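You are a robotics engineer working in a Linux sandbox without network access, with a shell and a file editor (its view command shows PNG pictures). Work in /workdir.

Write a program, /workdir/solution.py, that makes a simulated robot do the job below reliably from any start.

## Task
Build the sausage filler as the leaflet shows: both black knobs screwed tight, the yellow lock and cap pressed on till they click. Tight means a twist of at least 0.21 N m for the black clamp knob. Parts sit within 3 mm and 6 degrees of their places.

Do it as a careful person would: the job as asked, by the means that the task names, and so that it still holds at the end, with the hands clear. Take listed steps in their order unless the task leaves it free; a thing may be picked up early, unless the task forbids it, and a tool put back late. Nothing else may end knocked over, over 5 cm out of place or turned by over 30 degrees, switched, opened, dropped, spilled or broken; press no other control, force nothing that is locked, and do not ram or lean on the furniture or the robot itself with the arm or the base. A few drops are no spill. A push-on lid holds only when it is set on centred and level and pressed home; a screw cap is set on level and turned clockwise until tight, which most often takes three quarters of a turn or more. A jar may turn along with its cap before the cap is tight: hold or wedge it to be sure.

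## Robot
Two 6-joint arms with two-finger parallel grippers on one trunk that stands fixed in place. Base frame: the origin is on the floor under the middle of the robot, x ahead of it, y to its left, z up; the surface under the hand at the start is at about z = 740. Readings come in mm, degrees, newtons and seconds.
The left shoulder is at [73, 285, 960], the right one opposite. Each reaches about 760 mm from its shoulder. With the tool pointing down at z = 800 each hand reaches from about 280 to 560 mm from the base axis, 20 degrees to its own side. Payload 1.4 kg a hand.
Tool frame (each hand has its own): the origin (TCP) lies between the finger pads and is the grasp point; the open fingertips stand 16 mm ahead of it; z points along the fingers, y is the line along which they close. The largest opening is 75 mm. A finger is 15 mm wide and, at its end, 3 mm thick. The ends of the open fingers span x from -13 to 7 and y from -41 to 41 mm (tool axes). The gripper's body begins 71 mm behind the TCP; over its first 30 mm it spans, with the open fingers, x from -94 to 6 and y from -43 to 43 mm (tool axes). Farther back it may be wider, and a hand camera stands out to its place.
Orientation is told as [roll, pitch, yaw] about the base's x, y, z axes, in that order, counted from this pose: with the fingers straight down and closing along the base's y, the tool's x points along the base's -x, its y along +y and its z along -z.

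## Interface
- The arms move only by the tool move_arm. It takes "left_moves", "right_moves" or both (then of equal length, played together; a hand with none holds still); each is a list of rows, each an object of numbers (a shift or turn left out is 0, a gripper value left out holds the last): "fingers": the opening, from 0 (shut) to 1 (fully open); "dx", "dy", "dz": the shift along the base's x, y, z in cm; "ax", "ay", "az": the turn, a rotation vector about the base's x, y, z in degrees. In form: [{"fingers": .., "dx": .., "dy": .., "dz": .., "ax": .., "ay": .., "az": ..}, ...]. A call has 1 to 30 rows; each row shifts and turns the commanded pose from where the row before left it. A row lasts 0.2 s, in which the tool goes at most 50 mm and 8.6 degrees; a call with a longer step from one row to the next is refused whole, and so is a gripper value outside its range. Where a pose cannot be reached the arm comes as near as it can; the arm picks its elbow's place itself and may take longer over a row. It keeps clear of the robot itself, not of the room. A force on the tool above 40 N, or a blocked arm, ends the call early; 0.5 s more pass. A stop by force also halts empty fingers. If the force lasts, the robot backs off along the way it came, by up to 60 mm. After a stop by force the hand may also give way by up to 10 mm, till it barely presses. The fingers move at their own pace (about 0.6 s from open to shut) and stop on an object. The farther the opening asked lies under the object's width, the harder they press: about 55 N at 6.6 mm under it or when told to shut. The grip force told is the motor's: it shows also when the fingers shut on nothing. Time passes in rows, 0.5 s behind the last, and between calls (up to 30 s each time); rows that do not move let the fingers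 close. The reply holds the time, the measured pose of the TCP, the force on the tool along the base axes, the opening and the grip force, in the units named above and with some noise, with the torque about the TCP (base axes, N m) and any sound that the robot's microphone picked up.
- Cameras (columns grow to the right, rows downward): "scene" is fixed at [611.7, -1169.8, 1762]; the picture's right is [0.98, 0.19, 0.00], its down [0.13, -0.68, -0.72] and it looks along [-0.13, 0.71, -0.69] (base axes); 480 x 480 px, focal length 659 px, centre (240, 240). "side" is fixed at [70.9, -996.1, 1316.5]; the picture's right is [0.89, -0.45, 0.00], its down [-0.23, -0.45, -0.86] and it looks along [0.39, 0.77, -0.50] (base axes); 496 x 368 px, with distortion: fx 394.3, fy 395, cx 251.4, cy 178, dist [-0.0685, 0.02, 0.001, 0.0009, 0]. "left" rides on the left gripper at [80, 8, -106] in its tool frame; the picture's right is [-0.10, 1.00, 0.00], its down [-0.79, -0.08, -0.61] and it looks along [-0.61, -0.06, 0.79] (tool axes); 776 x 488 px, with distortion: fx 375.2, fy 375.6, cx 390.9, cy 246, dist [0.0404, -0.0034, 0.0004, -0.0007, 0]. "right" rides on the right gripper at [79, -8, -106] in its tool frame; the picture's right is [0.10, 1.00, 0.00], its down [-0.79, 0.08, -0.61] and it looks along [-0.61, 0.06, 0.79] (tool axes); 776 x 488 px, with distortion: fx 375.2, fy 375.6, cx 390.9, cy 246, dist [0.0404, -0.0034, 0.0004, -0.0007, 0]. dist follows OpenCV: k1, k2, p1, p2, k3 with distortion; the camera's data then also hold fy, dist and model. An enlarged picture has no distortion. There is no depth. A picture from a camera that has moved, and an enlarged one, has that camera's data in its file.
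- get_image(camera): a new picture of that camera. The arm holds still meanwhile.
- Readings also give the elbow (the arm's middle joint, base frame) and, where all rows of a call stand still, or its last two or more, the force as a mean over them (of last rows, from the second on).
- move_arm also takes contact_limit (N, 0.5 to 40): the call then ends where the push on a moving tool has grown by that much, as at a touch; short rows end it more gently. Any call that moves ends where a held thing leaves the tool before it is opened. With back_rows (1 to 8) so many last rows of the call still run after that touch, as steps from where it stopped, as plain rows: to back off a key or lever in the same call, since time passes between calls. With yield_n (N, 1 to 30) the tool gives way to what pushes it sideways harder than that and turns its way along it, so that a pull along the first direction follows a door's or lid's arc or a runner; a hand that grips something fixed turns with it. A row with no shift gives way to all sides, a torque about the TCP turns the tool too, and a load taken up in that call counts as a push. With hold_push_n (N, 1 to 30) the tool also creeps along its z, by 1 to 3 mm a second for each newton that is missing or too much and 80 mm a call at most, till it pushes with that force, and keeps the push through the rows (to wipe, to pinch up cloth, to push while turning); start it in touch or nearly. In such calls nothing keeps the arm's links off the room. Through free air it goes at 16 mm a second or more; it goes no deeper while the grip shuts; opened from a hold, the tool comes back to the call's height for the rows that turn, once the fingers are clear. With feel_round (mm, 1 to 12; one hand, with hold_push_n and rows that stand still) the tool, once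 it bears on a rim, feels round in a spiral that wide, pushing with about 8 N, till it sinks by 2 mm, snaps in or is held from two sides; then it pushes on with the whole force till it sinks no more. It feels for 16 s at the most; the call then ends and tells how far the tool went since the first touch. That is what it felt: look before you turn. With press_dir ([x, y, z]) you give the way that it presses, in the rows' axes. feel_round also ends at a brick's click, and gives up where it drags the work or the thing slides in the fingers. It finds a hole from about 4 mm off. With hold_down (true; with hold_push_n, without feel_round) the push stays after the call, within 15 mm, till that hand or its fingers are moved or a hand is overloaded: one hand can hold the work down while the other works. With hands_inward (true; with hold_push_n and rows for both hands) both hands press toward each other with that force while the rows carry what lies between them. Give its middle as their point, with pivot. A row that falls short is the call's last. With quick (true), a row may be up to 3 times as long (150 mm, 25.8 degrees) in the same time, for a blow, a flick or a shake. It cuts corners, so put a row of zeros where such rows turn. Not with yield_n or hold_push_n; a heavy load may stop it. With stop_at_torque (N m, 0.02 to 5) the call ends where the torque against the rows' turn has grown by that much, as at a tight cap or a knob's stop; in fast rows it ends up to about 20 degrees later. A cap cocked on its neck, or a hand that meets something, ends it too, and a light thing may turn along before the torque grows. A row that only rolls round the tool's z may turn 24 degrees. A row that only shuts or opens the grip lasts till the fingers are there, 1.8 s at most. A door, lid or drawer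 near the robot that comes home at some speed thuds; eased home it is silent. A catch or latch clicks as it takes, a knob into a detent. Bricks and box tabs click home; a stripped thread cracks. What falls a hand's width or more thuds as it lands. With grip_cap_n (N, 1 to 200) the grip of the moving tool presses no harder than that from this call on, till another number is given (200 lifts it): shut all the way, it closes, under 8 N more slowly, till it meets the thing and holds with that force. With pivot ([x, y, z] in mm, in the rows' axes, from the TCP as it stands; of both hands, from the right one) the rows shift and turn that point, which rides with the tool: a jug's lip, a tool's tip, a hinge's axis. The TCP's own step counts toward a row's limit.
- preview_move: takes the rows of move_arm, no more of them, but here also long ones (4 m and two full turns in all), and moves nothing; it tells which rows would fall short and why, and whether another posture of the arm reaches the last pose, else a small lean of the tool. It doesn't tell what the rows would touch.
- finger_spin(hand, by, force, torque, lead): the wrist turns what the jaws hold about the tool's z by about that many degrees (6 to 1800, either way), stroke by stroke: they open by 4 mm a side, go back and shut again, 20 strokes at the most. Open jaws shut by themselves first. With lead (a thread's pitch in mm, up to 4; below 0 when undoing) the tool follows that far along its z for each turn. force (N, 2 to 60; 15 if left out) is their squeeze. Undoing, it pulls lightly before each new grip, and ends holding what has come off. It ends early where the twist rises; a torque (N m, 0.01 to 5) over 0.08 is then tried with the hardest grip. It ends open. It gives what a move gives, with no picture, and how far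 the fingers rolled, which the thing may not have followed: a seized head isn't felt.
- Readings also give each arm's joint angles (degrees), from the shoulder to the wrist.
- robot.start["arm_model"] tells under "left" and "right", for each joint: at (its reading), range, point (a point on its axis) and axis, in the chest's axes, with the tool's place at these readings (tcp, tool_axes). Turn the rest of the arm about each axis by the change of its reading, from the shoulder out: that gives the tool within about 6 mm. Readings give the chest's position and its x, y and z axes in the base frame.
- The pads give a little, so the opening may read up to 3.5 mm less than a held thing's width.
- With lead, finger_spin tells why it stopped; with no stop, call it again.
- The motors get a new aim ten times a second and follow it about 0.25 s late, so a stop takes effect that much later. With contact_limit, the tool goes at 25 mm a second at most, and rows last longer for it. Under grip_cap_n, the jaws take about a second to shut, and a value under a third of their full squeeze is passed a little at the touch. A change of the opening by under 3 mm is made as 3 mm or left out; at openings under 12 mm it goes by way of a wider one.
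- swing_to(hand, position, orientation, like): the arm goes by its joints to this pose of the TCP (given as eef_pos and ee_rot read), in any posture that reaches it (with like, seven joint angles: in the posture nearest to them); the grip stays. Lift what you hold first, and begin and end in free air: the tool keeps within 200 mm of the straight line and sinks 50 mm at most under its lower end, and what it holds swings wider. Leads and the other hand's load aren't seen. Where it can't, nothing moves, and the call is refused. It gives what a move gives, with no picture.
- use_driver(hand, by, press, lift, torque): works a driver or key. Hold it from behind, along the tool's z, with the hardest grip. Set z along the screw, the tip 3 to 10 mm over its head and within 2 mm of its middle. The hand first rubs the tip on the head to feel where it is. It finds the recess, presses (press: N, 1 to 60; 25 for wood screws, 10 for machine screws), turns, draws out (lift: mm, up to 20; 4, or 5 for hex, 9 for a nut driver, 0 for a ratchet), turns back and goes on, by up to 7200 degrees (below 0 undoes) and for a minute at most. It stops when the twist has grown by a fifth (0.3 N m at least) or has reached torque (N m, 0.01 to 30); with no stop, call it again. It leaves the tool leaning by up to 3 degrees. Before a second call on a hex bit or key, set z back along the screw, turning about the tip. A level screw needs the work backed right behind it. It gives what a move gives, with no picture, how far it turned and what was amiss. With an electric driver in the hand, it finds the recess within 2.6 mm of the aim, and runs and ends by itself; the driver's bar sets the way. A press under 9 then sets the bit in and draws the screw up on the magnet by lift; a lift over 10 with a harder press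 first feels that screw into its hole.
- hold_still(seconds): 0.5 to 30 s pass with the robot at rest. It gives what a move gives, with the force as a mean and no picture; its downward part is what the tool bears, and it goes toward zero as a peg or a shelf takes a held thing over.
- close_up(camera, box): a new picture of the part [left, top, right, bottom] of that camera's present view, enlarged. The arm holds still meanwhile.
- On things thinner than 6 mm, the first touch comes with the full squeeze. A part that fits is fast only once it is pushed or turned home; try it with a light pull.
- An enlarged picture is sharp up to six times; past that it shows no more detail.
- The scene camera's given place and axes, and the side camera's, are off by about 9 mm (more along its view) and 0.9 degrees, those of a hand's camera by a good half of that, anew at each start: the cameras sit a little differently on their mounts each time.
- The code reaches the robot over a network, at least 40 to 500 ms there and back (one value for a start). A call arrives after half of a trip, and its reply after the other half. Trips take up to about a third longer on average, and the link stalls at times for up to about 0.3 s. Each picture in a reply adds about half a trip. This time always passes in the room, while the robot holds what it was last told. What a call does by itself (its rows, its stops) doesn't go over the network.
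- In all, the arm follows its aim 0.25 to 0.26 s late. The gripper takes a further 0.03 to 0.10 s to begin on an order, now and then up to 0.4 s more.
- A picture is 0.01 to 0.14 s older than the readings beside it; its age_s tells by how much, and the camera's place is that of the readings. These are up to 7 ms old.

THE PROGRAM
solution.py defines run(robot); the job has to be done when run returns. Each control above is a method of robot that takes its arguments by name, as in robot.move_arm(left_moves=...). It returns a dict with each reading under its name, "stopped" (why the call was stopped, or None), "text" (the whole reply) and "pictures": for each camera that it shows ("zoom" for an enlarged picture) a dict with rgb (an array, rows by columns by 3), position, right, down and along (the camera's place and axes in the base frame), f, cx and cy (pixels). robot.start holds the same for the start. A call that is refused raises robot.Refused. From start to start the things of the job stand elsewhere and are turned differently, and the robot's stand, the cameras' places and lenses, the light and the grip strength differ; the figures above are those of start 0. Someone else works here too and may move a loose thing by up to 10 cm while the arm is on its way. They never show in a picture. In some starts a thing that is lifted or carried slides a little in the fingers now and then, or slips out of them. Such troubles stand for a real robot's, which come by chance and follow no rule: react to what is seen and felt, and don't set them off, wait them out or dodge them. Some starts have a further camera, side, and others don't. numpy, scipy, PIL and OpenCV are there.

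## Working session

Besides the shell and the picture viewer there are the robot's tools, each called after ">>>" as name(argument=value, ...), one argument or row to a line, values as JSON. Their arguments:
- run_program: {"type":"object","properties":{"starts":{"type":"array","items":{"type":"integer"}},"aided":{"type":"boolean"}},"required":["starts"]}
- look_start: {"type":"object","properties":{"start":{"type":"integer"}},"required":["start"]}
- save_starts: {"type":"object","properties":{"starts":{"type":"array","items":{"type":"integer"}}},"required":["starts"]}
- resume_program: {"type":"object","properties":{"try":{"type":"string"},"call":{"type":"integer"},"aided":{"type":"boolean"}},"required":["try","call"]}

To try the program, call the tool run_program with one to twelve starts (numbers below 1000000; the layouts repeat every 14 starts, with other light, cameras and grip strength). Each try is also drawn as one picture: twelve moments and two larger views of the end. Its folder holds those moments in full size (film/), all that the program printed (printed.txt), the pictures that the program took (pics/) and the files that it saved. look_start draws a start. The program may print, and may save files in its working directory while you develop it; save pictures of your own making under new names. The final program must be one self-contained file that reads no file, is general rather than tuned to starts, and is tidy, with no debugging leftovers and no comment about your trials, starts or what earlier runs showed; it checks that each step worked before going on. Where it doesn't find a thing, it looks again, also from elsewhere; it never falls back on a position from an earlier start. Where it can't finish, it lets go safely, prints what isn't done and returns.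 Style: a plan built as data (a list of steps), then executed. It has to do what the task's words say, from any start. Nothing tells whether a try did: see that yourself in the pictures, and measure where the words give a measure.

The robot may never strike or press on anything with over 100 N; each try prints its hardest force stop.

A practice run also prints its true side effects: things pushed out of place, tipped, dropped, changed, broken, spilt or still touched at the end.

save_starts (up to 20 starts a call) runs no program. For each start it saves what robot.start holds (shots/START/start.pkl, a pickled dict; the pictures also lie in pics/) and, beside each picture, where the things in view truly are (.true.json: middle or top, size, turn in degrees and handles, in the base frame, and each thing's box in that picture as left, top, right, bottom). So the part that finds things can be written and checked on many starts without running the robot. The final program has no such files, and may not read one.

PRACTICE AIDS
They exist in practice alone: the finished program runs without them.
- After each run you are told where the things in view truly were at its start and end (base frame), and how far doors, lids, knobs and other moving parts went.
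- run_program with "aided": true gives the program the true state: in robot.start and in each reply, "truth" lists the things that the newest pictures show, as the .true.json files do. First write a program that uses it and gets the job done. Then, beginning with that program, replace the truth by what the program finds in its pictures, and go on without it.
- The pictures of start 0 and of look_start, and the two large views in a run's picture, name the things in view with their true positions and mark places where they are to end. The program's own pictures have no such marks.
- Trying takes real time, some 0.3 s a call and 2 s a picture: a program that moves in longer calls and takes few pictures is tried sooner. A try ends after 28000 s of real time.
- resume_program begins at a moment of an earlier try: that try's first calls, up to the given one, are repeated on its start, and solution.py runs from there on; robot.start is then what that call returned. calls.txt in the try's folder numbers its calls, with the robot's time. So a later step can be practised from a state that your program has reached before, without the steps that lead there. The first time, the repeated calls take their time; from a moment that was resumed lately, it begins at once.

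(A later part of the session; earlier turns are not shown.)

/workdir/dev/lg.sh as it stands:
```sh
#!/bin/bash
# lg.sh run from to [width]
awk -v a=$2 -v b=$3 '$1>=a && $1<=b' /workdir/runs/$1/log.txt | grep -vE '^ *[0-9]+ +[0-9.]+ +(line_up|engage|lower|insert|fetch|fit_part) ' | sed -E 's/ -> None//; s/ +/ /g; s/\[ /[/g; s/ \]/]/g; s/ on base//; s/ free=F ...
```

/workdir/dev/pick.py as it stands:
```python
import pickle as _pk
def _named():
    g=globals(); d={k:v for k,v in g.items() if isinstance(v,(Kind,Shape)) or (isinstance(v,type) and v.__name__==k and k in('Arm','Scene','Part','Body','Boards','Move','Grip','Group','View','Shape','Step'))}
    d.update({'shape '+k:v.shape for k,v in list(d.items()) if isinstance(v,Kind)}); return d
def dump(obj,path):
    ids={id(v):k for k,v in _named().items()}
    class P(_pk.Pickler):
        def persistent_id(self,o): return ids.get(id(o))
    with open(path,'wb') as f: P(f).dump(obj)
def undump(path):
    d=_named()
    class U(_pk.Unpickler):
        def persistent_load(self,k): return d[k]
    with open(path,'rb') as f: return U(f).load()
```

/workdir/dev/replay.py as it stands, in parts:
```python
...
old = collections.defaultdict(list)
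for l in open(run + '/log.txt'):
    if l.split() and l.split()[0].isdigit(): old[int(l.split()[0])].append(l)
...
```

```bash
cd /workdir; dev/lg.sh 043_start36 355 730 190 | grep -v "^[ 0-9.]* dip" | cut -c1-185 | head -150
```

```text
 356 763.3 settle left [723.7 163 864.2] [0 0 0] 2.00 2 miss [1.2 -1.3 4.3 -0.9 -0.1 -0.7] F [5 -2 -2]
 357 765.2 glide left [723.7 163 848.2] 6 -> True miss [-0.8 -0.3 -2.4 -0.1 0.6 -0.3] F [-0 -1 2]
 358 766.8 settle left [723.7 163 848.2] [0 0 0] 2.20 3 miss [0.1 -0.3 0.3 -0 0.2 -0.2] F [-2 -1 2]
 361 770.6 sight_held left 6 -> True sup 0.93/70 open 5 err [3.6 1.8 5] tilt 2.8
 361 770.6 =take -> True opening 5.0
 362 778.9 drive left [42 15.8 113.3 -1.5 87.5 -2.7] -> True q [42 15 113 -1 87 -3] F [-0 0 1]
 363 778.9 sight_held left 8 -> True sup 0.96/95 open 5 err [1.9 -0.8 1.9] tilt 1.2
 364 784.6 drive right [11.5 -12.6 137.8 19.4 77 -13.1] -> True q [12 -12 138 19 77 -13] F [5 -0 0]
 364 784.6 watch left [0 0 67.1] 22 right
 366 784.6 sight_held left 4 <<run_path>.View object at 0x7f17cdbf68d0> -> True sup 0.95/95 open 5 err [1.5 -1.5 1.8] tilt 1.1
 368 784.6 compare left barrel [0 0 67.1] -> True sup 0.72/1092 0.80/315 true [3 2.5 139] relerr [-0.9 -0.3 -0.1] base [2.3 -1.6 1.9 -0.6] tilt 1.1/1 yaw -74.6/57
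 369 790.2 glide left [415.2 -31.2 917.6] 4 -> True miss [-1.5 -1.2 0.4 -0.2 0.1 -0.1] F [-1 2 -0]
 371 793 settle left [415.4 -31.6 917.1] [79.9 -44.7 66] 2.00 5 True miss [-0.6 0.6 -0.6 -0.1 -0.2 0.6] F [-1 2 -0]
 373 793 sight_held left 4 <<run_path>.View object at 0x7f17cd87f9d0> -> True sup 0.92/95 open 5 err [0.9 -2 2.3] tilt 0.6
 375 793 compare left barrel [0 0 67.1] None -> True sup 0.58/906 0.83/308 true [1.5 -0.1 126] relerr [-1 -0 -0] base [1.8 -1.6 2.3 -0.8] tilt 0.6/0 yaw -75.4/56
 377 798.7 settle left [415.2 -32.3 917.6] [79.9 -44.6 66.2] 0.60 5 True miss [-0.5 0.3 0.3 0.1 -0.1 0.6] F [0 -1 0]
 379 807.8 stir left [0 0 59.1] offset [0.3 4.1 -1.3 0.8 0.1 -0.3] F [-4 2 4]
 381 812.4 settle left [415.2 -32.3 917.6] [79.9 -44.6 66.2] 2.00 5 True miss [-0.2 0.4 -1 0.7 0.3 0.7] F [-0 -0 1]
 383 812.4 sight_held left 4 <<run_path>.View object at 0x7f17ddee9ed0> -> True sup 0.90/97 open 4.8 err [1.5 -1.1 1.6] tilt 3.3
 385 812.4 compare left barrel [0 0 67.1] None -> True sup 0.71/888 0.82/328 true [1 -3.3 127] relerr [-0.7 0.4 -0.4] base [2.4 -1.7 1.8 -0.8] tilt 3.1/3 yaw -75.6/57
 390 823.8 settle left [415.5 -31.2 917.5] [78.2 -44 69.4] 0.60 5 True miss [-0.5 -0.5 -0.3 0.1 -0.3 -0.3] F [-6 6 -2]
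 392 833 stir left [0 0 59.1] offset [0.2 3.2 -1 0.5 0.5 -0.6] F [-2 -1 4]
 392 833 =engage -> [0 0 59.1] offset [0.2 3.2 -1 0.5 0.5 -0.6]
 392 833 =lower -> True offset [0.2 3.2 -1 0.5 0.5 -0.6]
 393 834.5 glide left [415.3 -28.8 904.8] -> True miss [-0.2 0 -0.2 -0 0 -0.1] F [-0 -1 4]
 395 838 let_go left  30 
 399 838 compare left barrel [0 0 169.1] -> True sup 0.58/645 0.83/419 true [0.7 0.3 114] relerr [-0.2 -0.1 0.4] base [2.1 -1.7 0.7 -0.8] tilt 0.6/0 yaw -75.0/58
 399 838 inspect left barrel  -> True hue 0.94/63 0.97/62 0.88/78 1.00/48
 399 838 #### checkpoint before step 8 cpu 135
 399 838 do fit_part piston
 399 838 left_at_work fit_part piston
 399 838 bring fit_part piston
 399 838 uncover Kind(name='piston', shape=<<run_path>.Shape object at 0x7f17
 399 838 take piston Move(left tilt 34->34 cost 2.7)
 400 843.8 drive right [-40 -5.1 97.4 81.7 90.5 -25] -> True q [-40 -5 98 82 90 -25] F [-3 3 -4]
 401 849.9 drive left [-40 -5.1 97.4 81.7 90.5 -25] -> True q [-40 -6 99 81 91 -25] F [1 -1 -4]
 403 855.1 drive left [-1.5 23.2 97.1 27 97.2 11.4] -> True q [-1 23 97 27 97 12] F [1 -0 3]
 405 855.1 sight_square left piston sup 0.91/56 yaw 17 true 16.0
 405 855.1 sight left piston 16 -> True sup 0.91/56 err [-4 1 0.8] est [301.2 276.8 93.1] true [309.3 268.3 89] tilt 0.0/0 yaw 17.0/-74.0
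 405 855.1 =take -> False opening 55.4
 405 855.1 take piston Move(left tilt 34->35 cost 2.8)
 406 857.5 drive left [-1.2 22.9 97.4 27.2 98.5 13.4] -> True q [-1 23 98 27 99 14] F [7 0 0]
 408 857.5 sight_square left piston sup 0.91/56 yaw 15.1 true 16.0
 408 857.5 sight left piston 16 -> True sup 0.91/56 err [-2.5 1.5 0.5] est [302.8 276.6 92.8] true [309.3 268.3 89] tilt 0.0/0 yaw 15.1/-74.0
 409 860.5 glide left [518.4 323.4 887] -> True miss [-0.9 1.8 3 0.1 0.3 0.1] F [0 -0 3]
 411 860.5 sight_square left piston sup 0.82/56 yaw 14.7 true 16.0
 411 860.5 sight left piston 5 -> True sup 0.82/56 err [3.1 2.9 -0.5] est [308.4 275.2 91.8] true [309.3 268.3 89] tilt 0.0/0 yaw 14.7/-74.0
 411 860.5 grasp left piston  40.00
 412 863.7 settle left [524 324.8 886] [0 0 0] 2.00 2 miss [0.4 -0.4 1.1 -0.9 0 -0.3] F [-9 -1 -0]
 413 865.9 glide left [524 324.8 870] 6 -> True miss [-0.8 1.2 1.9 0.2 -0.1 0.2] F [-2 -2 3]
 416 870.2 settle left [524 324.8 870] [0 0 0] 2.20 3 miss [-0.7 -0.3 1.6 0.3 0.1 0.3] F [7 -1 -0]
 419 874 sight_held left 6 -> True sup 0.58/98 open 13.2 err [-1.1 1.4 0.8] tilt 3.3
 419 874 =take -> True opening 13.2
 420 881.3 drive left [45.9 36.7 41.9 71.1 80.9 -13.2] -> True q [46 36 42 71 81 -13] F [-8 8 -10]
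 421 881.3 sight_held left 8 -> True sup 0.62/97 open 13.2 err [-1 3 0.7] tilt 2.2
 422 887.7 drive right [6.7 -16.1 123.4 55 72.8 27.1] -> True q [7 -16 123 55 73 27] F [4 -2 3]
 422 887.7 watch left [0 0 169.1] 124 right
 424 887.7 sight_held left 4 <<run_path>.View object at 0x7f17ddee9ed0> -> True sup 0.77/79 open 13.2 err [-4.6 13 5.7] tilt 4.1
 426 887.7 compare left piston [0 0 169.1] -> False sup 0.68/928 0.25/493 true [-0.7 -0 279] relerr [-0.2 13.5 5.1] base [2.1 -1.7 0.7 -0.8] tilt 4.1/2 yaw -90.3/-179
 427 896.2 glide left [394 -77.4 1034.4] 4 -> True miss [-0.8 -2.3 -5.3 0.4 0.5 -0.4] F [-8 10 -8]
 432 904.3 settle left [393.5 -77 1034.1] [72.6 1.2 97.9] 2.00 5 True miss [-2.6 2.7 -4.4 0.8 0.4 -0.2] F [-3 4 -1]
 434 904.3 sight_held left 4 <<run_path>.View object at 0x7f17cd87f050> -> True sup 0.76/79 open 13.2 err [-4.7 14.5 6.5] tilt 2.3
 436 904.3 compare left piston [0 0 169.1] barrel -> False sup 0.70/871 0.31/498 true [-0.1 -17.5 261] relerr [0.7 15.1 5.8] base [2.1 -1.7 0.7 -0.8] tilt 2.3/4 yaw -89.8/-179
 437 912.9 drive right [-2.7 13.7 88.4 77.2 66.5 -31.7] -> True q [-3 14 88 77 67 -32] F [-7 2 -2]
 437 912.9 watch left [0 0 169.1] 110 right
 439 912.9 sight_held left 4 <<run_path>.View object at 0x7f17cd87fad0> -> True sup 0.74/79 open 13.2 err [-4.7 14.5 6.4] tilt 2.4
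 441 912.9 compare left piston [0 0 169.1] barrel -> True sup 0.69/829 0.36/498 0.65/206 true [-0.1 -17.5 261] relerr [1.3 22.1 0.9] base [2.7 -1.4 1.7 -1.1] tilt 12.1/4 yaw -89.4/-178
 441 912.9 !!!! Setback: the left hand cannot reach there settle < hover < engage < insert < fit_part < do
 441 912.9 back_out
 445 924.5 lay_down Move(left tilt 34->34 cost 2.8) [-4.2 0 130.7]
 446 928.2 drive right [-40 -5.1 97.4 81.7 90.5 -25] -> True q [-40 -5 98 82 90 -25] F [5 -2 3]
 447 934.7 drive left [-1.2 22.9 97.4 27.2 98.5 13.4] -> True q [-1 23 97 28 99 14] F [7 -1 -2]
 449 939.1 glide left [516 324.6 868.5] -> True miss [0.2 -0.1 0.5 0 -0.1 0] F [-1 -1 7]
 451 942.6 let_go left  40.00 
 453 942.6 sight_square left piston sup 0.74/57 yaw 20 true 20.0
 453 942.6 sight left piston 16 -> True sup 0.74/57 err [-5.9 0.2 1.6] est [288.5 284.1 89.1] true [300.5 273.2 89] tilt 0.0/0 yaw 20.0/-70.0
 454 947.8 drive left [-40 -5.1 97.4 81.7 90.5 -25] -> True q [-40 -5 98 82 90 -25] F [5 2 3]
 455 949.2 drive right [-40 -5.1 97.4 81.7 90.5 -25] -> True q [-40 -5 97 82 90 -25] F [-5 2 -4]
 455 949.2 look_round
 478 983.9 =look_round base err [2.2 0.4 0 0 0 -0.4] at [386.8 -61.2] yaw 29 lacks []
 478 983.9 left_at_work fit_part piston
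 478 983.9 bring fit_part piston
 478 983.9 uncover Kind(name='piston', shape=<<run_path>.Shape object at 0x7f17
 478 983.9 take piston Move(left tilt 34->34 cost 2.9)
 480 996.7 drive left [1.4 23.1 96.5 32.5 109.1 31.6] -> True q [1 24 96 33 109 32] F [1 -0 3]
 482 996.7 sight_square left piston sup 0.64/57 yaw 20.3 true 20.0
 482 996.7 sight left piston 16 -> True sup 0.64/57 err [-5.6 -1.8 1.7] est [290.6 277.2 90.7] true [300.5 273.2 89] tilt 0.0/0 yaw 20.3/-70.0
 483 999.9 glide left [505.9 318.8 888.2] -> True miss [-1.8 -0.2 -0.3 0.2 0.2 -0.1] F [1 0 4]
 485 999.9 sight_square left piston sup 0.66/56 yaw 20.8 true 20.0
 485 999.9 sight left piston 5 -> True sup 0.66/56 err [-7.5 -2.7 1.2] est [288.5 277.3 90.2] true [300.5 273.2 89] tilt 0.0/0 yaw 20.8/-70.0
 485 999.9 grasp left piston  40.00
 487 1003.9 settle left [504 317.9 887.7] [0 0 0] 2.00 2 miss [0.6 0.4 2.2 0.6 -0.7 0.4] F [8 0 -1]
 488 1006.3 glide left [504 317.9 871.7] 6 -> True miss [-2.1 0.3 0.1 0.4 0.2 -0.1] F [-0 1 3]
 490 1009.1 settle left [504 317.9 871.7] [0 0 0] 2.20 3 miss [-0.4 0.2 1.1 0.3 0.1 -0.2] F [6 0 -1]
 493 1012.9 sight_held left 6 -> True sup 0.71/104 open 13.2 err [-6.5 -2 1.5] tilt 5.7
 493 1012.9 =take -> True opening 13.2
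 494 1020.7 drive left [47.7 40.5 33.8 77.2 90.1 1.4] -> True q [48 39 35 77 90 1] F [-7 10 -10]
 495 1020.7 sight_held left 8 -> True sup 0.65/104 open 13.2 err [-4 6.1 1.6] tilt 0.2
 496 1026 drive right [18 -18.1 116.8 61.1 89.3 25.1] -> True q [18 -18 117 61 89 25] F [3 0 3]
 496 1026 watch left [0 0 169.1] 124 right
 498 1026 sight_held left 4 <<run_path>.View object at 0x7f17cdbf67d0> -> True sup 0.72/102 open 13.2 err [-4.6 5 1.6] tilt 0.4
 500 1026 compare left piston [0 0 169.1] -> False sup 0.58/862 0.65/509 true [1.7 -6 275] relerr [-3.2 8.1 1.6] base [2.2 0.4 0 -0.4] tilt 0.4/5 yaw -90.2/178
 501 1032.9 glide left [386.7 -61.9 1044.6] 4 -> True miss [-0 -3.3 -2.1 -0.1 -0.1 -0.1] F [8 -11 4]
 506 1040.4 settle left [386.2 -61.4 1044.1] [63.4 1.1 115.2] 2.00 5 True miss [-1.6 -1.2 2.2 -0.2 -0.7 -0.2] F [0 -2 -5]
 508 1040.4 sight_held left 4 <<run_path>.View object at 0x7f17cd87e450> -> True sup 0.71/102 open 13.2 err [-3.9 5.9 1.8] tilt 0.6
 510 1040.4 compare left piston [0 0 169.1] barrel -> True sup 0.76/671 0.66/511 0.82/196 true [3.5 -6.9 258] relerr [-0.8 -0 0.9] base [2.3 -1.5 0.6 -0.1] tilt 5.6/6 yaw -90.2/178
 515 1055.9 settle left [378.8 -52.2 1043.7] [62 0.7 115.8] 0.60 5 True miss [1 -1.7 1.2 0.2 -0.4 -0.3] F [2 -3 -1]
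 517 1064.9 stir left [0.4 -0 59.1] offset [-0.8 10.9 91.5 2.7 1 0.2] F [7 -8 3]
 520 1072.2 settle left [378.8 -52.2 1043.7] [62 0.7 115.8] 2.00 5 True miss [0.4 -1.4 1.1 0.6 -0.5 0.5] F [-4 3 -4]
 522 1072.2 sight_held left 4 <<run_path>.View object at 0x7f17ddee9ed0> -> True sup 0.66/112 open 13.2 err [4.3 -3.2 1.5] tilt 1.3
 524 1072.2 compare left piston [0 0 169.1] barrel -> True sup 0.71/701 0.68/514 0.78/198 true [0.3 1.7 260] relerr [-0.6 -1.1 0.8] base [2.6 -1.2 0.5 -0] tilt 1.0/1 yaw -90.5/178
 529 1083.1 settle left [377.7 -51.1 1043.7] [62.1 0.2 116] 0.60 5 True miss [-0.9 -0.4 -3.3 0.8 -0.4 0.5] F [-1 1 -1]
 530 1086.2 =engage -> [-0.2 0.3 59.1] offset [-1.5 1 99 1.2 1.1 -0.6]
 531 1089.6 glide left [377.4 -51.4 1015.3] 5 force=[0 0 0] -> True miss [-1.8 0.1 0.9 -0.1 -0.5 0.1] F [7 -7 2]
 532 1092.2 glide left [378 -51.4 1000.4] 5 force=[0 0 0] -> True miss [-1.1 0.2 1.1 -0.1 -0.5 -0] F [7 -6 1]
 533 1094.8 glide left [378 -51.4 985.2] 5 force=[0 0 0] -> True miss [-1.4 0.7 0.6 -0 -0.4 -0.2] F [6 -7 1]
 534 1097.5 glide left [378.2 -51.7 970.5] 5 force=[0 0 0] -> True miss [-1 0.1 2.2 -0.1 -0.3 0.1] F [7 -8 -1]
 535 1099.9 glide left [378.2 -51.4 954.2] 5 force=[0 0 0] -> True miss [-0.5 0.3 -1.4 -0.1 -0.1 0.1] F [6 -6 -1]
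 536 1102.3 glide left [378.2 -51.4 941.5] 5 force=[0 0 0] -> True miss [-1.1 1.3 1.4 -0.3 -0.4 0.1] F [1 0 2]
 537 1104.8 glide left [378.1 -51.7 930.3] 5 force=[0 0 0] -> True miss [-0.6 0.8 -1.6 -0.1 -0.2 -0.1] F [6 -7 -2]
 537 1104.8 =lower -> True offset [-0.1 -0.9 1.6 0.2 0.1 0.1]
 538 1106.2 glide left [378.7 -52.4 932] -> True miss [0.6 -0.3 0.9 -0.1 -0 0] F [4 -4 0]
 540 1109.6 let_go left  30 
 544 1109.6 compare left piston [-0 0 237.6] -> True sup 0.55/928 0.61/207 true [0.7 0.3 148] relerr [1 -1.4 -0.1] base [1.9 -1.1 -0 0.4] tilt 0.6/0 yaw -90.5/179
 544 1109.6 inspect left piston  -> True hue 0.62/40 0.69/32 0.80/20 0.76/17
 544 1109.6 grasp left piston  124.41
 546 1115.6 settle left [384.9 -59.3 945.3] [0 0 0] 2.00 2 miss [1.1 -1.8 6.9 -0.6 -1.6 0.3] F [5 -3 0]
 547 1118 glide left [384.9 -59.3 929.3] 6 -> True miss [-2.4 0.4 0.5 0.1 0.1 -0.1] F [6 -5 1]
 549 1120.8 settle left [384.9 -59.3 929.3] [0 0 0] 2.20 3 miss [0.6 0.3 1.4 0.3 -0.6 0.2] F [7 -6 2]
 552 1126.9 sight_held left 6 -> True sup 0.69/93 open 13.2 err [-0.6 2.8 -0.4] tilt 4.4
 554 1126.9 sight_held left 4 <<run_path>.View object at 0x7f17cdbf67d0> -> True sup 0.69/92 open 13.2 err [-2.2 4.8 0.1] tilt 5.4
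 556 1126.9 compare left piston [0 0 169.1] -> True sup 0.75/849 0.69/485 true [-0.2 0.8 275] relerr [0.2 -0.3 0.7] base [3 -1.5 0.7 0.1] tilt 0.3/0 yaw -90.4/179
 557 1134.1 glide left [385 -60.1 1041.3] 4 -> True miss [1.1 -2.1 -1.2 -0 -0.2 0.1] F [6 -6 1]
 558 1135.5 settle left [384.6 -59.6 1040.8] [68.6 -0.5 107.6] 2.00 5 True miss [-0.1 0.2 1.5 -0.2 -0.4 0] F [1 0 0]
 560 1135.5 sight_held left 4 <<run_path>.View object at 0x7f17cd87fdd0> -> True sup 0.69/93 open 13.2 err [-1.3 3 -0.7] tilt 4.2
 562 1135.5 compare left piston [0 0 169.1] barrel -> True sup 0.67/688 0.55/458 0.74/200 true [0.7 0.3 254] relerr [-1.3 -0.7 1.9] base [1.6 -2.9 0.8 -0.1] tilt 0.9/1 yaw -89.7/179
 565 1143.9 settle left [383.7 -58.2 1043.9] [71.2 -1.2 109.5] 0.60 5 True miss [-0.7 1.5 1.4 -0.5 -0.5 -0.4] F [-3 4 -3]
 566 1146.5 =engage -> [-0.4 0.4 59.1] offset [-1 1.6 99.7 1.8 0.4 0.4]
 567 1150.2 glide left [383.6 -58.5 1016.2] 5 force=[0 0 0] -> True miss [0.7 0.6 1.5 -0.1 -0.3 0.5] F [7 -8 2]
 568 1152.8 glide left [383.1 -59 1000.6] 5 force=[0 0 0] -> True miss [-0.3 -0 2.3 -0.4 -0.4 0.1] F [8 -7 1]
 569 1155.4 glide left [383.2 -58.6 984.3] 5 force=[0 0 0] -> True miss [0.2 0.1 1.1 -0.3 -0.3 -0.1] F [7 -8 1]
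 570 1157.8 glide left [383.2 -58.7 969.2] 5 force=[0 0 0] -> True miss [0.3 0.3 -0.6 -0.2 -0.2 -0.1] F [7 -7 1]
 571 1160.2 glide left [383.2 -58.9 955.8] 5 force=[0 0 0] -> True miss [0.5 -0.4 -2 -0.2 -0.1 -0.1] F [6 -7 -1]
 572 1162.7 glide left [383.1 -58.8 943.8] 5 force=[0 0 0] -> True miss [0.2 0.8 0.3 -0.3 -0.2 -0.1] F [0 1 1]
 573 1165.1 glide left [383.2 -59.3 930.4] 5 force=[0 0 0] -> True miss [0.6 0.5 0 -0.2 -0.2 0.1] F [0 -1 0]
 573 1165.1 =lower -> True offset [-1.3 1 -0 0.3 0 -0.1]
 574 1166.5 glide left [382.6 -59.8 930.4] -> True miss [-0.1 -1 3 -0.3 -0.3 0.2] F [-2 1 5]
 576 1169.9 let_go left  30 
 580 1169.9 compare left piston [0 -0 237.6] -> True sup 0.81/932 0.48/200 true [-1.1 1.3 148] relerr [1 1.3 0.1] base [1.4 -1.9 0.3 0.4] tilt 0.4/0 yaw -90.4/179
 580 1169.9 inspect left piston  -> True hue 0.54/39 0.62/32 0.76/17 0.81/16
```

```bash
cd /workdir; export OMP_NUM_THREADS=1 OPENBLAS_NUM_THREADS=1; cat /tmp/c3.py; cat /tmp/c1.py; cat /tmp/c2.py; sed -n 40,60p dev/cases.py | cut -c1-600; rm -f /tmp/m.png; python3 /tmp/c3.py 043_start36 422
```

```text
exec(open('/workdir/dev/cases.py').read())
r = one_compare(glob.glob('/workdir/runs/%s/cases/%s_compare.pkl' % (sys.argv[1], sys.argv[2]))[0]); print(r['e'], sups(r['sup']), r['base'], r['tilt'], sups(LAST['refits'])); show(scale=.9)
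exec(open('/workdir/dev/cases.py').read())
R = pmap(one_compare, case_files('compare')); pickle.dump(R, open('/tmp/cmp.pkl', 'wb'))
exec(open('/workdir/dev/cases.py').read())
R = pickle.load(open('/tmp/cmp.pkl', 'rb')); print(len(R), 'cpu %.1f' % np.mean([r['cpu'] for r in R]))
for k in sorted({(r['kind'], r['held']) for r in R}):
    some = [r for r in R if (r['kind'], r['held']) == k]; e = np.array([r['e'] for r in some]); good = [r for r in some if np.abs(r['e']).max() < 2]
    print('%-12s %d n=%2d bad=%2d rms %s work %s part %s' % (*k, len(some), len(some) - len(good), np.sqrt(np.mean([r['e'] ** 2 for r in good], 0)), *(np.percentile([r['sup'][i][0] * 100 for r in good], (0, 10, 50)).astype(int) for i in (0, 1))))
seen = {}
for r in R:
    if not np.abs(r['e']).max() < 2 or not r['ok']:
        k = tag(r['f']).split(':')[0], r['kind']; seen[k] = seen.get(k, 0) + 1
        if seen[k] <= 3: print(tag(r['f']), r['kind'], r['held'], r['ok'], r['e'], sups(r['sup']), r['base'], r['tilt'])
    b, args, T = load_case(f); part = args[1]; t0 = time.process_time(); _b = borne_out; S = []; globals()['borne_out'] = lambda *s: (S.append(s), _b(*s))[1]; ok = b.compare(*args); globals()['borne_out'] = _b; r = (S[part is args[0].held:] + LAST['fit'][3])[:2]
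    e = carry(inverse(b.scene.base.at), part.middle) - carry(inverse(T['base']), T['abs']) if T['abs'] is not None and T['base'] is not None else np.full(3, np.nan)
    if part.kind is KNOB: e = e - (0, 0, 2)
    return dict(f=f, kind=part.kind.name, held=part is args[0].held, ok=ok, e=e, sup=r, base=between(T['base'], b.scene.base.at)[[0, 1, 2, 5]] if T['base'] is not None else None, cpu=time.process_time() - t0, tilt=(round(lean(part.at), 1), T['tilt']))
def one_sight(f):
    b, args, T = load_case(f); arm, part = args[:2]; e0 = part.middle - T['abs'] if T['abs'] is not None else np.zeros(3)
    t0 = time.process_time(); ok = b.sight(arm, part, args[-1])
    return dict(f=f, kind=part.kind.name, reach=args[-1], ok=ok, e0=e0, e=part.middle - T['abs'] if T['abs'] is not None else np.zeros(3), sup=LAST['refits'], tilt=180 - lean(arm.tool), yaw=(round(bearing(part.at[:, 0])), T['yaw']), cpu=time.process_time() - t0)
def one_held(f):
    b, args, T = load_case(f); arm = args[0]; part = arm.held; e0 = part.middle - T['abs'] if T['abs'] is not None else np.zeros(3); g0 = arm.grip
    ok = b.sight_held(*args[:2])
    return dict(f=f, kind=part.kind.name, ok=ok, e0=e0, e=part.middle - T['abs'] if T['abs'] is not None else np.zeros(3), sup=LAST['refits'], move=between(g0, arm.grip))
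def sups(r): return ' '.join('%.2f/%d' % x for x in r)Traceback (most recent call last):
  File "/tmp/c3.py", line 2, in <module>
    r = one_compare(glob.glob('/workdir/runs/%s/cases/%s_compare.pkl' % (sys.argv[1], sys.argv[2]))[0]); print(r['e'], sups(r['sup']), r['base'], r['tilt'], sups(LAST['refits'])); show(scale=.9)
                    ~~~~~~~~~~~~~~~~~~~~~~~~~~~~~~~~~~~~~~~~~~~~~~~~~~~~~~~~~~~~~~~~~~~~~~~~~~~~~~~^^^
IndexError: list index out of range
```

```bash
cd /workdir; cat src/d_vision.py
```

```text
# ---------------------------------------------------------------- pictures and model fitting

def camera_pose(picture):
    axes = np.array([picture["right"], picture["down"], picture["along"]], float).T
    u, _, vt = np.linalg.svd(axes)
    return pose(u @ vt, picture["position"])


class View:
    """One picture without distortion, and the camera that took it."""

    def __init__(self, picture, camera):
        self.camera = camera
        self.focal = np.array([picture["f"], picture.get("fy", picture["f"])], float)
        self.centre = np.array([picture["cx"], picture["cy"]], float) - 0.5
        rgb = np.ascontiguousarray(picture["rgb"], np.uint8)
        self.size = np.array(rgb.shape[1::-1])
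        self.clear = np.ones(rgb.shape[:2], bool)
        if picture.get("dist") is not None:
            maps = cv2.initUndistortRectifyMap(self.lens, np.array(picture["dist"], float), None, self.lens,
                                               rgb.shape[1::-1], cv2.CV_32FC1)
            rgb = cv2.remap(rgb, *maps, cv2.INTER_LINEAR, borderMode=cv2.BORDER_REPLICATE)
            self.clear = cv2.remap(self.clear.astype(np.uint8), *maps, cv2.INTER_NEAREST) > 0
        self.tone = cv2.GaussianBlur(np.log(rgb.astype(np.float32) + 25), (0, 0), 0.8)
        few = self.tone[::8, ::8].reshape(-1, 3)
        plain = (np.ptp(few, axis=1) < 0.4) & (few.mean(1) > 4.55)
        self.grey = np.median(few[plain], 0) if plain.sum() > 50 else np.full(3, 5.0, np.float32)

    @property
    def lens(self):
        return np.array([[self.focal[0], 0, self.centre[0]], [0, self.focal[1], self.centre[1]], [0, 0, 1]])

    def screen(self, bodies):
        """Marks the pixels that these bodies, the camera's own hand, take up."""
        pixels = np.stack(np.meshgrid(*(np.arange(1.5, n, 4) for n in self.size)), -1)
        far = self.eye + 400 * self.rays(pixels.reshape(-1, 2))
        hidden = np.any([body.hides(self.eye, far) for body in bodies], 0).reshape(pixels.shape[:2])
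        hidden = cv2.dilate(hidden.astype(np.uint8), np.ones((3, 3)))
        self.clear &= cv2.resize(hidden, self.clear.shape[::-1], interpolation=cv2.INTER_NEAREST) == 0

    @property
    def eye(self):
        return self.camera.at[:3, 3]

    def project(self, points):
        """Pixels and depths of points."""
        local = carry(inverse(self.camera.at), points)
        depth = np.maximum(local[..., 2], 1e-3)
        return local[..., :2] / depth[..., None] * self.focal + self.centre, depth

    def rays(self, pixels):
        flat = (np.asarray(pixels, float) - self.centre) / self.focal
        return np.concatenate([flat, np.ones_like(flat[..., :1])], -1) @ self.camera.at[:3, :3].T

    def covers(self, pixels, border=3):
        inside = ((pixels >= border) & (pixels <= self.size - 1 - border)).all(-1)
        cells = np.where(inside[..., None], pixels, 0).astype(int)
        return inside & self.clear[cells[..., 1], cells[..., 0]]

    def sees(self, points, bodies=()):
        pixels, depth = self.project(points)
        seen = self.covers(pixels) & (depth > 20)
        for body in bodies:
            if seen.any() and self.looks_past(body, points[seen]):
                seen[seen] = ~body.hides(self.eye, points[seen])
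        return seen

    def looks_past(self, body, points):
        rays, offset = points - self.eye, body.middle - self.eye
        t = np.clip(rays @ offset / (rays ** 2).sum(1), 0, 1)
        return (np.linalg.norm(t[:, None] * rays - offset, axis=1) < body.shape.reach).any()


def sample(image, pixels):
    pixels = pixels.astype(np.float32)
    return cv2.remap(image, pixels[..., 0], pixels[..., 1], cv2.INTER_LINEAR, borderMode=cv2.BORDER_REPLICATE)


class Trace:
    """The edges of one body that one view shows, and the picture's edges near them."""

    def __init__(self, view, body, bodies):
        self.view, self.body = view, body
        contours = body.shape.contours(carry(inverse(body.at), view.eye))
        self.total = len(contours)
        self.contours = contours[view.sees(carry(body.at, contours[:, :3]), bodies)]

    def project(self):
        """Points in space, their pixels and depths, and the edges' normals in the picture."""
        points = carry(self.body.at, self.contours[:, :3])
        pixels, depth = self.view.project(points)
        along = self.view.project(points + 0.1 * self.contours[:, 3:6] @ self.body.at[:3, :3].T)[0] - pixels
        along /= np.linalg.norm(along, axis=1, keepdims=True) + 1e-9
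        return points, pixels, depth, np.c_[-along[:, 1], along[:, 0]]

    def search(self, reach):
        """Finds the strongest few edges within reach (mm) across each point."""
        _, pixels, depth, normals = self.project()
        self.scale = self.view.focal[0] / depth
        span = int(np.clip(reach * np.median(self.scale), 2, 60)) + 2
        strip = pixels[:, None] + np.arange(-span, span + 1)[None, :, None] * normals[:, None]
        beside = normals[:, None, ::-1] * (1.5, -1.5)
        tone = sum(sample(self.view.tone, strip + k * beside) for k in (-1, 0, 1)) / 3
        slope = np.linalg.norm(tone[:, 2:] - tone[:, :-2], axis=2) / 2
        slope *= self.view.covers(strip[:, 1:-1], 2)
        before, here, after = slope[:, :-2], slope[:, 1:-1], slope[:, 2:]
        peaks = np.where((here > before) & (here >= after) & (here > 0.012), here, 0)
        best = np.argsort(-peaks, axis=1)[:, :4]
        before, here, after, self.strength = (np.take_along_axis(a, best, 1) for a in (before, here, after, peaks))
        offset = best - span + 2 + 0.5 * (after - before) / np.maximum(2 * here - before - after, 1e-6)
        self.found = pixels[:, None] + offset[..., None] * normals[:, None]

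    def misfit(self, width):
        """For each point: its miss (mm), the miss's rate with a shift of the point, and its weight."""
        points, pixels, depth, normals = self.project()
        miss = ((self.found - pixels[:, None]) * normals[:, None]).sum(2) / self.scale[:, None]
        width = np.maximum(width, 0.8 / self.scale)[:, None]
        merit = np.minimum(self.strength, 0.15) ** 0.7 * np.exp(-0.5 * (miss / width) ** 2)
        best = merit.argmax(1)[:, None]
        miss, strength = (np.take_along_axis(a, best, 1)[:, 0] for a in (miss, self.strength))
        weight = np.minimum(strength / 0.04, 1) * np.maximum(1 - (miss / (2.5 * width[:, 0])) ** 2, 0) ** 2
        flat = (pixels - self.view.centre) / self.view.focal
        rate = np.c_[normals, -(normals * flat).sum(1)] @ self.view.camera.at[:3, :3].T
        return points, miss, rate, weight


def fit(views, bodies, others=(), reaches=(3, 1.5, 0.7)):
    """Moves the bodies and cameras that have slack till the bodies' edges lie on the pictures'.

    Gives for each body the share of its edges in view that were found, and how many those are.
    """
    free = [b for b in dict.fromkeys([*bodies, *(v.camera for v in views)]) if b.slack is not None]
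    starts = [b.at for b in free]
    stiffness = np.concatenate([1 / np.array(b.slack, float) ** 2 for b in free] or [np.zeros(0)])
    traces = []
    for reach in reaches:
        traces = [Trace(view, body, (*bodies, *others)) for view in views for body in bodies]
        traces = [trace for trace in traces if len(trace.contours) > 3]
        for trace in traces:
            trace.search(reach)
        for width in (0.6 * reach, 0.4 * reach, 0.3 * reach) if free else ():
            lhs = np.diag(stiffness)
            rhs = stiffness * np.concatenate([between(b.at, start) for b, start in zip(free, starts)])
            for trace in traces:
                points, miss, rate, weight = trace.misfit(width)
                rows = np.zeros((len(miss), 6 * len(free)))
                for mover, sign in ((trace.body, 1), (trace.view.camera, -1)):
                    if mover in free:
                        k = 6 * free.index(mover)
                        rows[:, k:k + 6] = sign * np.c_[rate, np.radians(np.cross(points - mover.at[:3, 3], rate))]
                weight *= 30 / (30 + len(miss)) / ((0.4 * width) ** 2 + (0.7 / trace.scale) ** 2 + 0.15 ** 2)
                lhs += rows.T @ (weight[:, None] * rows)
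                rhs += rows.T @ (weight * miss)
            for body, step in zip(free, np.linalg.solve(lhs, rhs).reshape(-1, 6)):
                body.at = nudged(body.at, step)
    support = []
    for body in bodies:
        found = [trace.misfit(0.3)[3] for trace in traces if trace.body is body]
        say = sum(len(some) / (len(some) + 60) for some in found)
        support.append((sum(some.sum() / (len(some) + 60) for some in found) / max(say, 1e-6), sum(map(len, found))))
    return support


def slide(view, body, others, reach, step=None):
    """The shifts across the line of sight that best lay the body's edges on the picture's, best first."""
    trace = Trace(view, body, (body, *others))
    if len(trace.contours) < 8:
        return [np.zeros(3)]
    _, pixels, depth, normals = trace.project()
    scale = view.focal[0] / np.median(depth)
    step = step or max(reach / 16, 1 / scale)
    soft = cv2.GaussianBlur(view.tone, (0, 0), max(0.5 * step * scale, 0.5))
    slopes = np.dstack([cv2.Sobel(soft, -1, 1, 0), cv2.Sobel(soft, -1, 0, 1)]) * np.float32(step * scale / 8)
    ticks = np.arange(-int(reach / step), int(reach / step) + 1) * step
    grid = np.stack(np.meshgrid(ticks, ticks), -1)
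    every = slice(None, None, len(pixels) // 200 + 1)
    spots = pixels[every] + grid.reshape(-1, 1, 2) * scale
    normals = normals[every].astype(np.float32)
    across, down = sample(slopes[..., :3], spots), sample(slopes[..., 3:], spots)
    right = np.linalg.norm(across * normals[:, :1] + down * normals[:, 1:], axis=2)
    wrong = np.linalg.norm(down * normals[:, :1] - across * normals[:, 1:], axis=2)
    score = (np.sqrt(np.clip(right - wrong, 0, 0.25)) * view.covers(spots)).mean(1).reshape(grid.shape[:2])
    score = score.astype(np.float32)
    peaks = np.argwhere(score == cv2.dilate(score, np.ones((3, 3))))
    peaks = sorted(peaks.tolist(), key=lambda at: -score[at[0], at[1]])[:4]
    return [view.camera.at[:3, :2] @ grid[row, column] for row, column in peaks]



def hue_mask(view, hue):
    """Which pixels have that colour, with the table's grey taken as neutral."""
    red, green, blue = cv2.split(np.log((np.exp(view.tone) - 17) / (np.exp(view.grey) - 17)))
    warm, mellow = red - green, green - blue
    tint = np.maximum(np.abs(warm), np.abs(mellow))
    tests = {"red": lambda: (warm > 0.75) & (warm > 3 * mellow),
             "blue": lambda: warm + mellow < -0.4,
             "yellow": lambda: mellow - 1.2 * warm > 0.32,
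             "wood": lambda: (mellow > 0.18) & (warm > 0.25 * mellow) & (warm < 0.9 * mellow),
             "black": lambda: (tint < 0.25) & (green < -0.65),
             "white": lambda: (tint < 0.2) & (green > -0.6),
             "grey": lambda: (tint < 0.15) & (green > -0.9)}
    return view.clear & tests[hue]()


def from_above(view, image, level, corner, size, step):
    """A picture laid flat on a level: columns run along x, rows along y."""
    ground = np.array([[step, 0, corner[0]], [0, step, corner[1]], [0, 0, level], [0, 0, 1]], float)
    return cv2.warpPerspective(image, view.lens @ inverse(view.camera.at)[:3] @ ground, tuple(size),
                               flags=cv2.INTER_LINEAR | cv2.WARP_INVERSE_MAP)


def scan(view, shape, mask, stances, spot, reach, step):
    """Slides a shape, in each of its stances, over the table round a spot. Gives (score, pose) of the best fits."""
    level = np.median(carry(stances[0], shape.contours(np.array([0, 0, 1e3]))[:, :3])[:, 2])
    half, rim = int(reach / step), int(1.5 * shape.reach / step) + 4
    ground = (level, np.subtract(spot, (half + rim) * step), (2 * (half + rim) + 1,) * 2, step)
    mask = from_above(view, mask, *ground)
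    if mask.sum() * step ** 2 < 60:
        return []
    tone = cv2.GaussianBlur(from_above(view, view.tone, *ground), (0, 0), 0.6)
    across, down = cv2.Sobel(tone, -1, 1, 0) / 8, cv2.Sobel(tone, -1, 0, 1) / 8
    field = np.dstack([(across ** 2 - down ** 2).sum(2), 2 * (across * down).sum(2)])
    inside = cv2.erode(from_above(view, view.clear.astype(np.uint8), *ground), np.ones((5, 5)))
    field *= (cv2.dilate(mask, np.ones((3, 3))) * inside / (np.linalg.norm(field, axis=2) + 0.03 ** 2))[..., None]
    field = cv2.GaussianBlur(field, (0, 0), 0.7)
    found = []
    for stance in stances:
        at = shift(*spot) @ stance
        eye = carry(inverse(at), view.eye)
        contours = shape.contours(eye)
        contours = contours[~shape.hides(eye, contours[:, :3])]
        points = carry(at, np.stack([contours[:, :3], contours[:, :3] + 0.1 * contours[:, 3:6]]))
        flat = view.eye + (points - view.eye) * ((level - view.eye[2]) / (points[..., 2:] - view.eye[2]))
        angle = 2 * np.arctan2(*(flat[1] - flat[0]).T[1::-1])
        cells = np.rint((flat[0, :, :2] - spot) / step).astype(int) + rim
        keep = ((cells >= 0) & (cells <= 2 * rim)).all(1)
        stencil = np.zeros((2 * rim + 1, 2 * rim + 1, 2), np.float32)
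        np.add.at(stencil, (cells[keep, 1], cells[keep, 0]), -np.c_[np.cos(angle), np.sin(angle)][keep])
        score = cv2.matchTemplate(field, stencil, cv2.TM_CCORR) / max(keep.sum(), 20)
        for row, column in np.argwhere((score == cv2.dilate(score, np.ones((9, 9)))) & (score > 0.12)):
            found.append((float(score[row, column]), shift((column - half) * step, (row - half) * step) @ at))
    return sorted(found, key=lambda item: -item[0])
```

```bash
cd /workdir; export OMP_NUM_THREADS=1 OPENBLAS_NUM_THREADS=1; rm -f /tmp/m.png; python3 /tmp/c3.py 043_start36 0422; (python3 /tmp/c1.py > /tmp/c1.log 2>&1 &)
```

```text
[-0.2 13.5  5.1] 0.69/926 0.35/477 [ 2.1 -1.7  0.7 -0.8] (4.1, 2) 0.77/79 0.78/26 0.67/541 0.27/302
```

View /tmp/m.png

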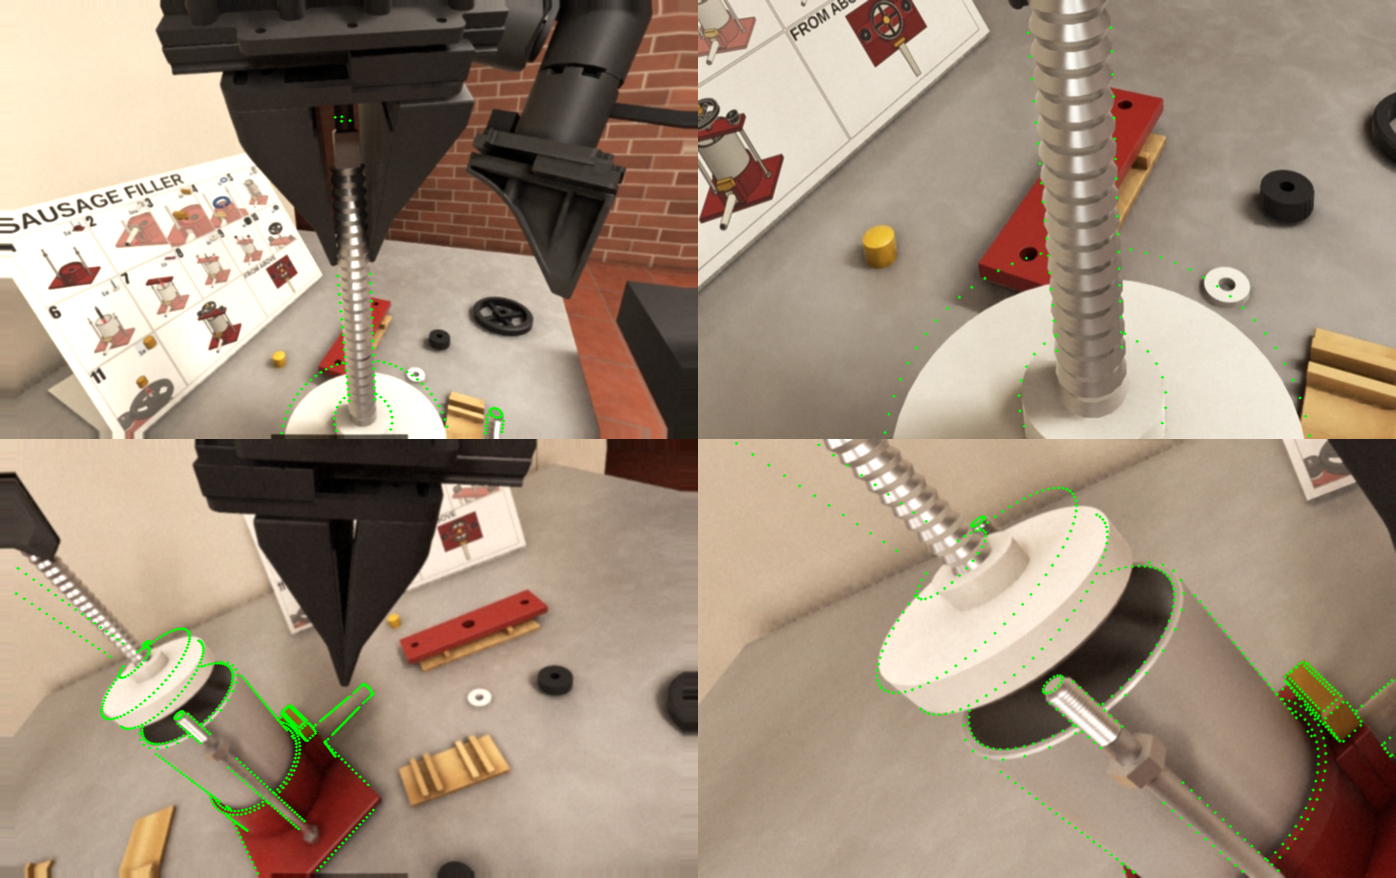

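```bash
cd /workdir; dev/lg.sh 043_start39 305 366 190 | grep -v "^[ 0-9.]* dip" | cut -c1-185 | head -60; cat /tmp/c1.log
```

```text
 305 656.7 glide right [441 -239.3 1018.1] 5 force=[0 0 0] -> True miss [0.6 0.5 -1.3 0.1 -0 -0.1] F [8 2 1]
 306 659.2 glide right [440.6 -239.3 1005.4] 5 force=[0 0 0] -> True miss [1.2 0.1 -2.4 -0 0.1 -0.1] F [8 0 1]
 307 661.8 glide right [440.3 -239.1 993.9] 5 force=[0 0 0] -> True miss [0.9 -0.3 -0.6 -0 0.1 -0.2] F [1 0 1]
 308 664.3 glide right [440.2 -238.7 980.5] 5 force=[0 0 0] -> True miss [0.5 0.7 -0.4 -0 -0 0] F [1 0 0]
 309 666.8 glide right [440.3 -239.1 966.9] 5 force=[0 0 0] -> True miss [0.9 1.2 0.3 -0 0.1 0.2] F [1 0 1]
 310 669.1 glide right [440.2 -239.4 952.6] 5 force=[0 0 0] -> True miss [1.1 0.5 -1.1 -0 0.3 0.2] F [0 0 1]
 311 671.4 glide right [440.4 -239.3 939.7] 5 force=[0 0 0] -> True miss [0.9 -0.5 -1 0.2 -0.1 -0.1] F [-1 -1 1]
 312 673.9 glide right [440.1 -238.9 926.7] 5 force=[0 0 0] -> True miss [1 0.1 -1.3 -0 -0 -0.2] F [-0 0 -0]
 313 675.4 glide right [440 -238.8 926] 5 force=[0 0 0] -> True miss [0.5 0.6 -0.8 0 0.1 -0] F [1 -0 2]
 313 675.4 =lower -> True offset [1 -1 0.8 0.1 -0 0]
 314 677 glide right [439.5 -239.5 926.8] -> True miss [0.1 0.2 0.5 0 -0.1 0.1] F [-2 1 4]
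 316 680.5 let_go right  30 
 320 680.5 compare right piston [0 -0 237.6] -> True sup 0.75/1176 0.61/228 true [1.4 -1.7 148] relerr [-0.2 2.4 0.3] base [0.9 -3.2 -0.1 0.1] tilt 1.3/0 yaw 90.2/90
 320 680.5 inspect right piston  -> True hue 0.37/52 0.49/43 0.81/21 0.33/12
 320 680.5 grasp right piston  124.00
 321 686 settle right [437 -240.9 945.9] [0 0 0] 2.00 2 miss [1.6 0.2 0.5 -0.1 -0.4 -0] F [7 2 2]
 322 688.5 glide right [437 -240.9 929.9] 6 -> True miss [1.3 1.5 1.1 -0 -0.1 0.1] F [-0 1 2]
 322 688.5 settle right [437 -240.9 929.9] [0 0 0] 2.20 3 miss [1.3 1.5 1.1 -0 -0.1 0.1] F [-0 1 2]
 324 694.2 ! move_arm {} heard: thud / stopped in row 17 (right hand): the held thing left the tool; the commanded pose is now the measured one
 324 694.2 !!!! Setback: the piston has slipped from the fingers call < <genexpr> < send < follow < follow < rise < grasp < fit_part < do
 324 694.2 back_out
 329 707.5 drive left [-40 -5.1 97.4 81.7 90.5 -25] -> True q [-40 -5 96 83 91 -26] F [5 3 3]
 331 712.1 ! swing_to {'hand': 'right', 'position': [210.2365101619386, -456.13819158145554, 1031.8770197882527], 'orientation': [-2.646245678855994, -3.9682151422215153, -13.0758683531
 331 712.1 drive right [-40 -5.1 97.4 81.7 90.5 -25] -> True q [-40 -5 98 82 91 -25] F [5 -3 4]
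 331 712.1 look_round
 353 747.6 =look_round base err [1.5 -3 0 0 0 0.6] at [441.4 -238] yaw -100 lacks ['piston', 'yellow cap']
 353 747.6 left_at_work fit_part piston
 355 765.4 drive right [9.8 12.3 97.3 45.3 92.2 4.8] -> True q [10 12 98 46 93 5] F [-3 -2 1]
 356 771 drive left [42 35.4 50.6 69.8 87.5 4.7] -> True q [42 35 51 70 88 5] F [-8 7 -5]
 356 771 watch right [0 0 169.1] 124 left
 360 771 compare right piston [0 0 237.6] -> False sup 0.68/1085 0.23/225 true [-11 -1 153] relerr [11 1 -4.6] base [1.5 -3 0 0.6] tilt 0.0/7 yaw 90.0/87
 364 771 compare right piston [0 0 240.1] -> False sup 0.69/1066 0.25/241 true [-11 -1 153] relerr [11 1 -2.1] base [1.5 -3 0 0.6] tilt 0.0/7 yaw 90.0/87
 364 771 inspect right piston  -> False hue 0.68/99 0.97/66 1.00/35 0.91/23
 364 771 bring fit_part piston
 364 771 uncover Kind(name='piston', shape=<<run_path>.Shape object at 0x7f45
 365 782.1 drive left [-40 -5.1 97.4 81.7 90.5 -25] -> True q [-40 -5 97 81 91 -25] F [4 1 4]
 366 786 drive right [-40 -5.1 97.4 81.7 90.5 -25] -> True q [-39 -5 98 81 90 -25] F [-0 0 -3]
 366 786 look_round
```

```bash
cd /workdir; grep -H "slipped\|not in the fingers" runs/0[34]*/log.txt | sed -E 's/runs\///; s/\/log.txt//; s/!!!! Setback: //; s/call < <genexpr> < send < follow < follow < //' | cut -c1-170; cat /tmp/c1.log; ls -la /tmp/cmp.pkl
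```

```text
043_start35: 384  797.3  the red bridge has slipped from the fingers. drive < travel < bring < fit_part < do
043_start39: 324  694.2  the piston has slipped from the fingers. rise < grasp < fit_part < do
043_start39: 398  862.5  the red bridge has slipped from the fingers. rise < grasp < take < park < uncover < fetch < bring < fit_part < do
-rw-r--r-- 1 agent agent 70913 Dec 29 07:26 /tmp/cmp.pkl
```

```bash
cd /workdir; grep -n "stopped in\|force stop\|above 40" runs/043_start{32,41}/log.txt | cut -c1-260; dev/lg.sh 043_start37 660 700 180 | cut -c1-170 | tail -28
```

```text
runs/043_start32/log.txt:124: 166  364.0     ! move_arm {} stopped in row 15 (left hand): the held thing left the tool; the commanded pose is now the measured one
runs/043_start32/log.txt:636: 729 1468.3   ! move_arm {'stop_at_torque': 0.22} stopped in row 15 (left hand): the torque grew by the amount asked; the commanded pose is now the measured one
runs/043_start32/log.txt:652: 781 1596.9   ! move_arm {'stop_at_torque': 0.22} stopped in row 10 (left hand): the torque grew by the amount asked; the commanded pose is now the measured one
runs/043_start32/log.txt:745: 930 1934.7   ! move_arm {'stop_at_torque': 0.22} stopped in row 30 (left hand): the torque grew by the amount asked; the commanded pose is now the measured one
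runs/043_start32/log.txt:766: 952 1974.5       ! move_arm {} stopped in row 1 (right hand): the force on the tool passed its limit at 40 N (the readings are from after the stop); the commanded pose is now the measured one
runs/043_start41/log.txt:49:  93  229.0     ! move_arm {} stopped in row 12 (right hand): the held thing left the tool; the commanded pose is now the measured one
runs/043_start41/log.txt:66: 109  275.8     ! move_arm {} stopped in row 8 (left hand): the held thing left the tool; the commanded pose is now the measured one
runs/043_start41/log.txt:619: 792 1631.4       ! move_arm {} stopped in row 10 (right hand): the force on the tool passed its limit at 40 N (the readings are from after the stop); the commanded pose is now the measured one
runs/043_start41/log.txt:953:1192 2415.0   ! move_arm {'stop_at_torque': 0.22} stopped in row 22 (right hand): the torque grew by the amount asked; the commanded pose is now the measured one
runs/043_start41/log.txt:1006:1255 2541.5   ! move_arm {'stop_at_torque': 0.22} stopped in row 29 (right hand): the torque grew by the amount asked; the commanded pose is now the measured one
runs/043_start41/log.txt:1046:1371 2834.6   ! move_arm {'stop_at_torque': 0.22} stopped in row 28 (right hand): the torque grew by the amount asked; the commanded pose is now the measured one
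 661 1312.2 ! move_arm {'stop_at_torque': 0.22} 
 662 1313.6 glide right [457.4 0.2 943.4] -> True miss [-1 -0.3 -0.9 0.1 0 -0.2] F [3 2 4]
 666 1323.2 settle right [462.7 -6.1 943.8] [0 0 10] 1.50 3 miss [0 0.2 -1.4 0.2 -0.2 0] F [-1 0 2]
 669 1331.3 ! move_arm {'stop_at_torque': 0.22} 
 670 1332.7 glide right [457.5 0.2 943.8] -> True miss [-0.7 -0.3 -0.5 0 0 0.8] F [5 3 4]
 675 1344 settle right [462.7 -6.1 943.8] [0 0 10] 1.50 3 miss [-0.5 0.2 1.1 0.3 -0.6 -0.1] F [-8 -4 -2]
 678 1352 ! move_arm {'stop_at_torque': 0.22} 
 679 1353.5 glide right [457.5 0.3 941.6] -> True miss [-1.1 -0.4 -0.8 0.1 -0 -0.9] F [-14 -14 -3]
 684 1364.7 settle right [462.7 -6.1 943.8] [0 0 10] 1.50 3 miss [-3.7 -2.2 5.4 -0.3 -0.4 -0] F [3 2 2]
 687 1372.8 ! move_arm {'stop_at_torque': 0.22} 
 688 1374.2 glide right [458.4 -0.5 937.4] -> True miss [-0.7 -0.1 -1 0.1 -0 0.5] F [8 6 4]
 693 1386.3 settle right [462.7 -6.1 943.8] [0 0 10] 1.50 3 miss [-4.5 -14.8 -5.6 -3.3 -0.3 -0.1] F [-2 1 1]
 694 1387.5 !!!! Setback: the fingers missed the knob tighten < do
 694 1387.5 back_out
 698 1398.2 drive right [-40 -5.1 97.4 81.7 90.5 -25] -> True q [-40 -5 98 82 91 -24] F [3 -2 3]
 698 1398.2 look_round
```

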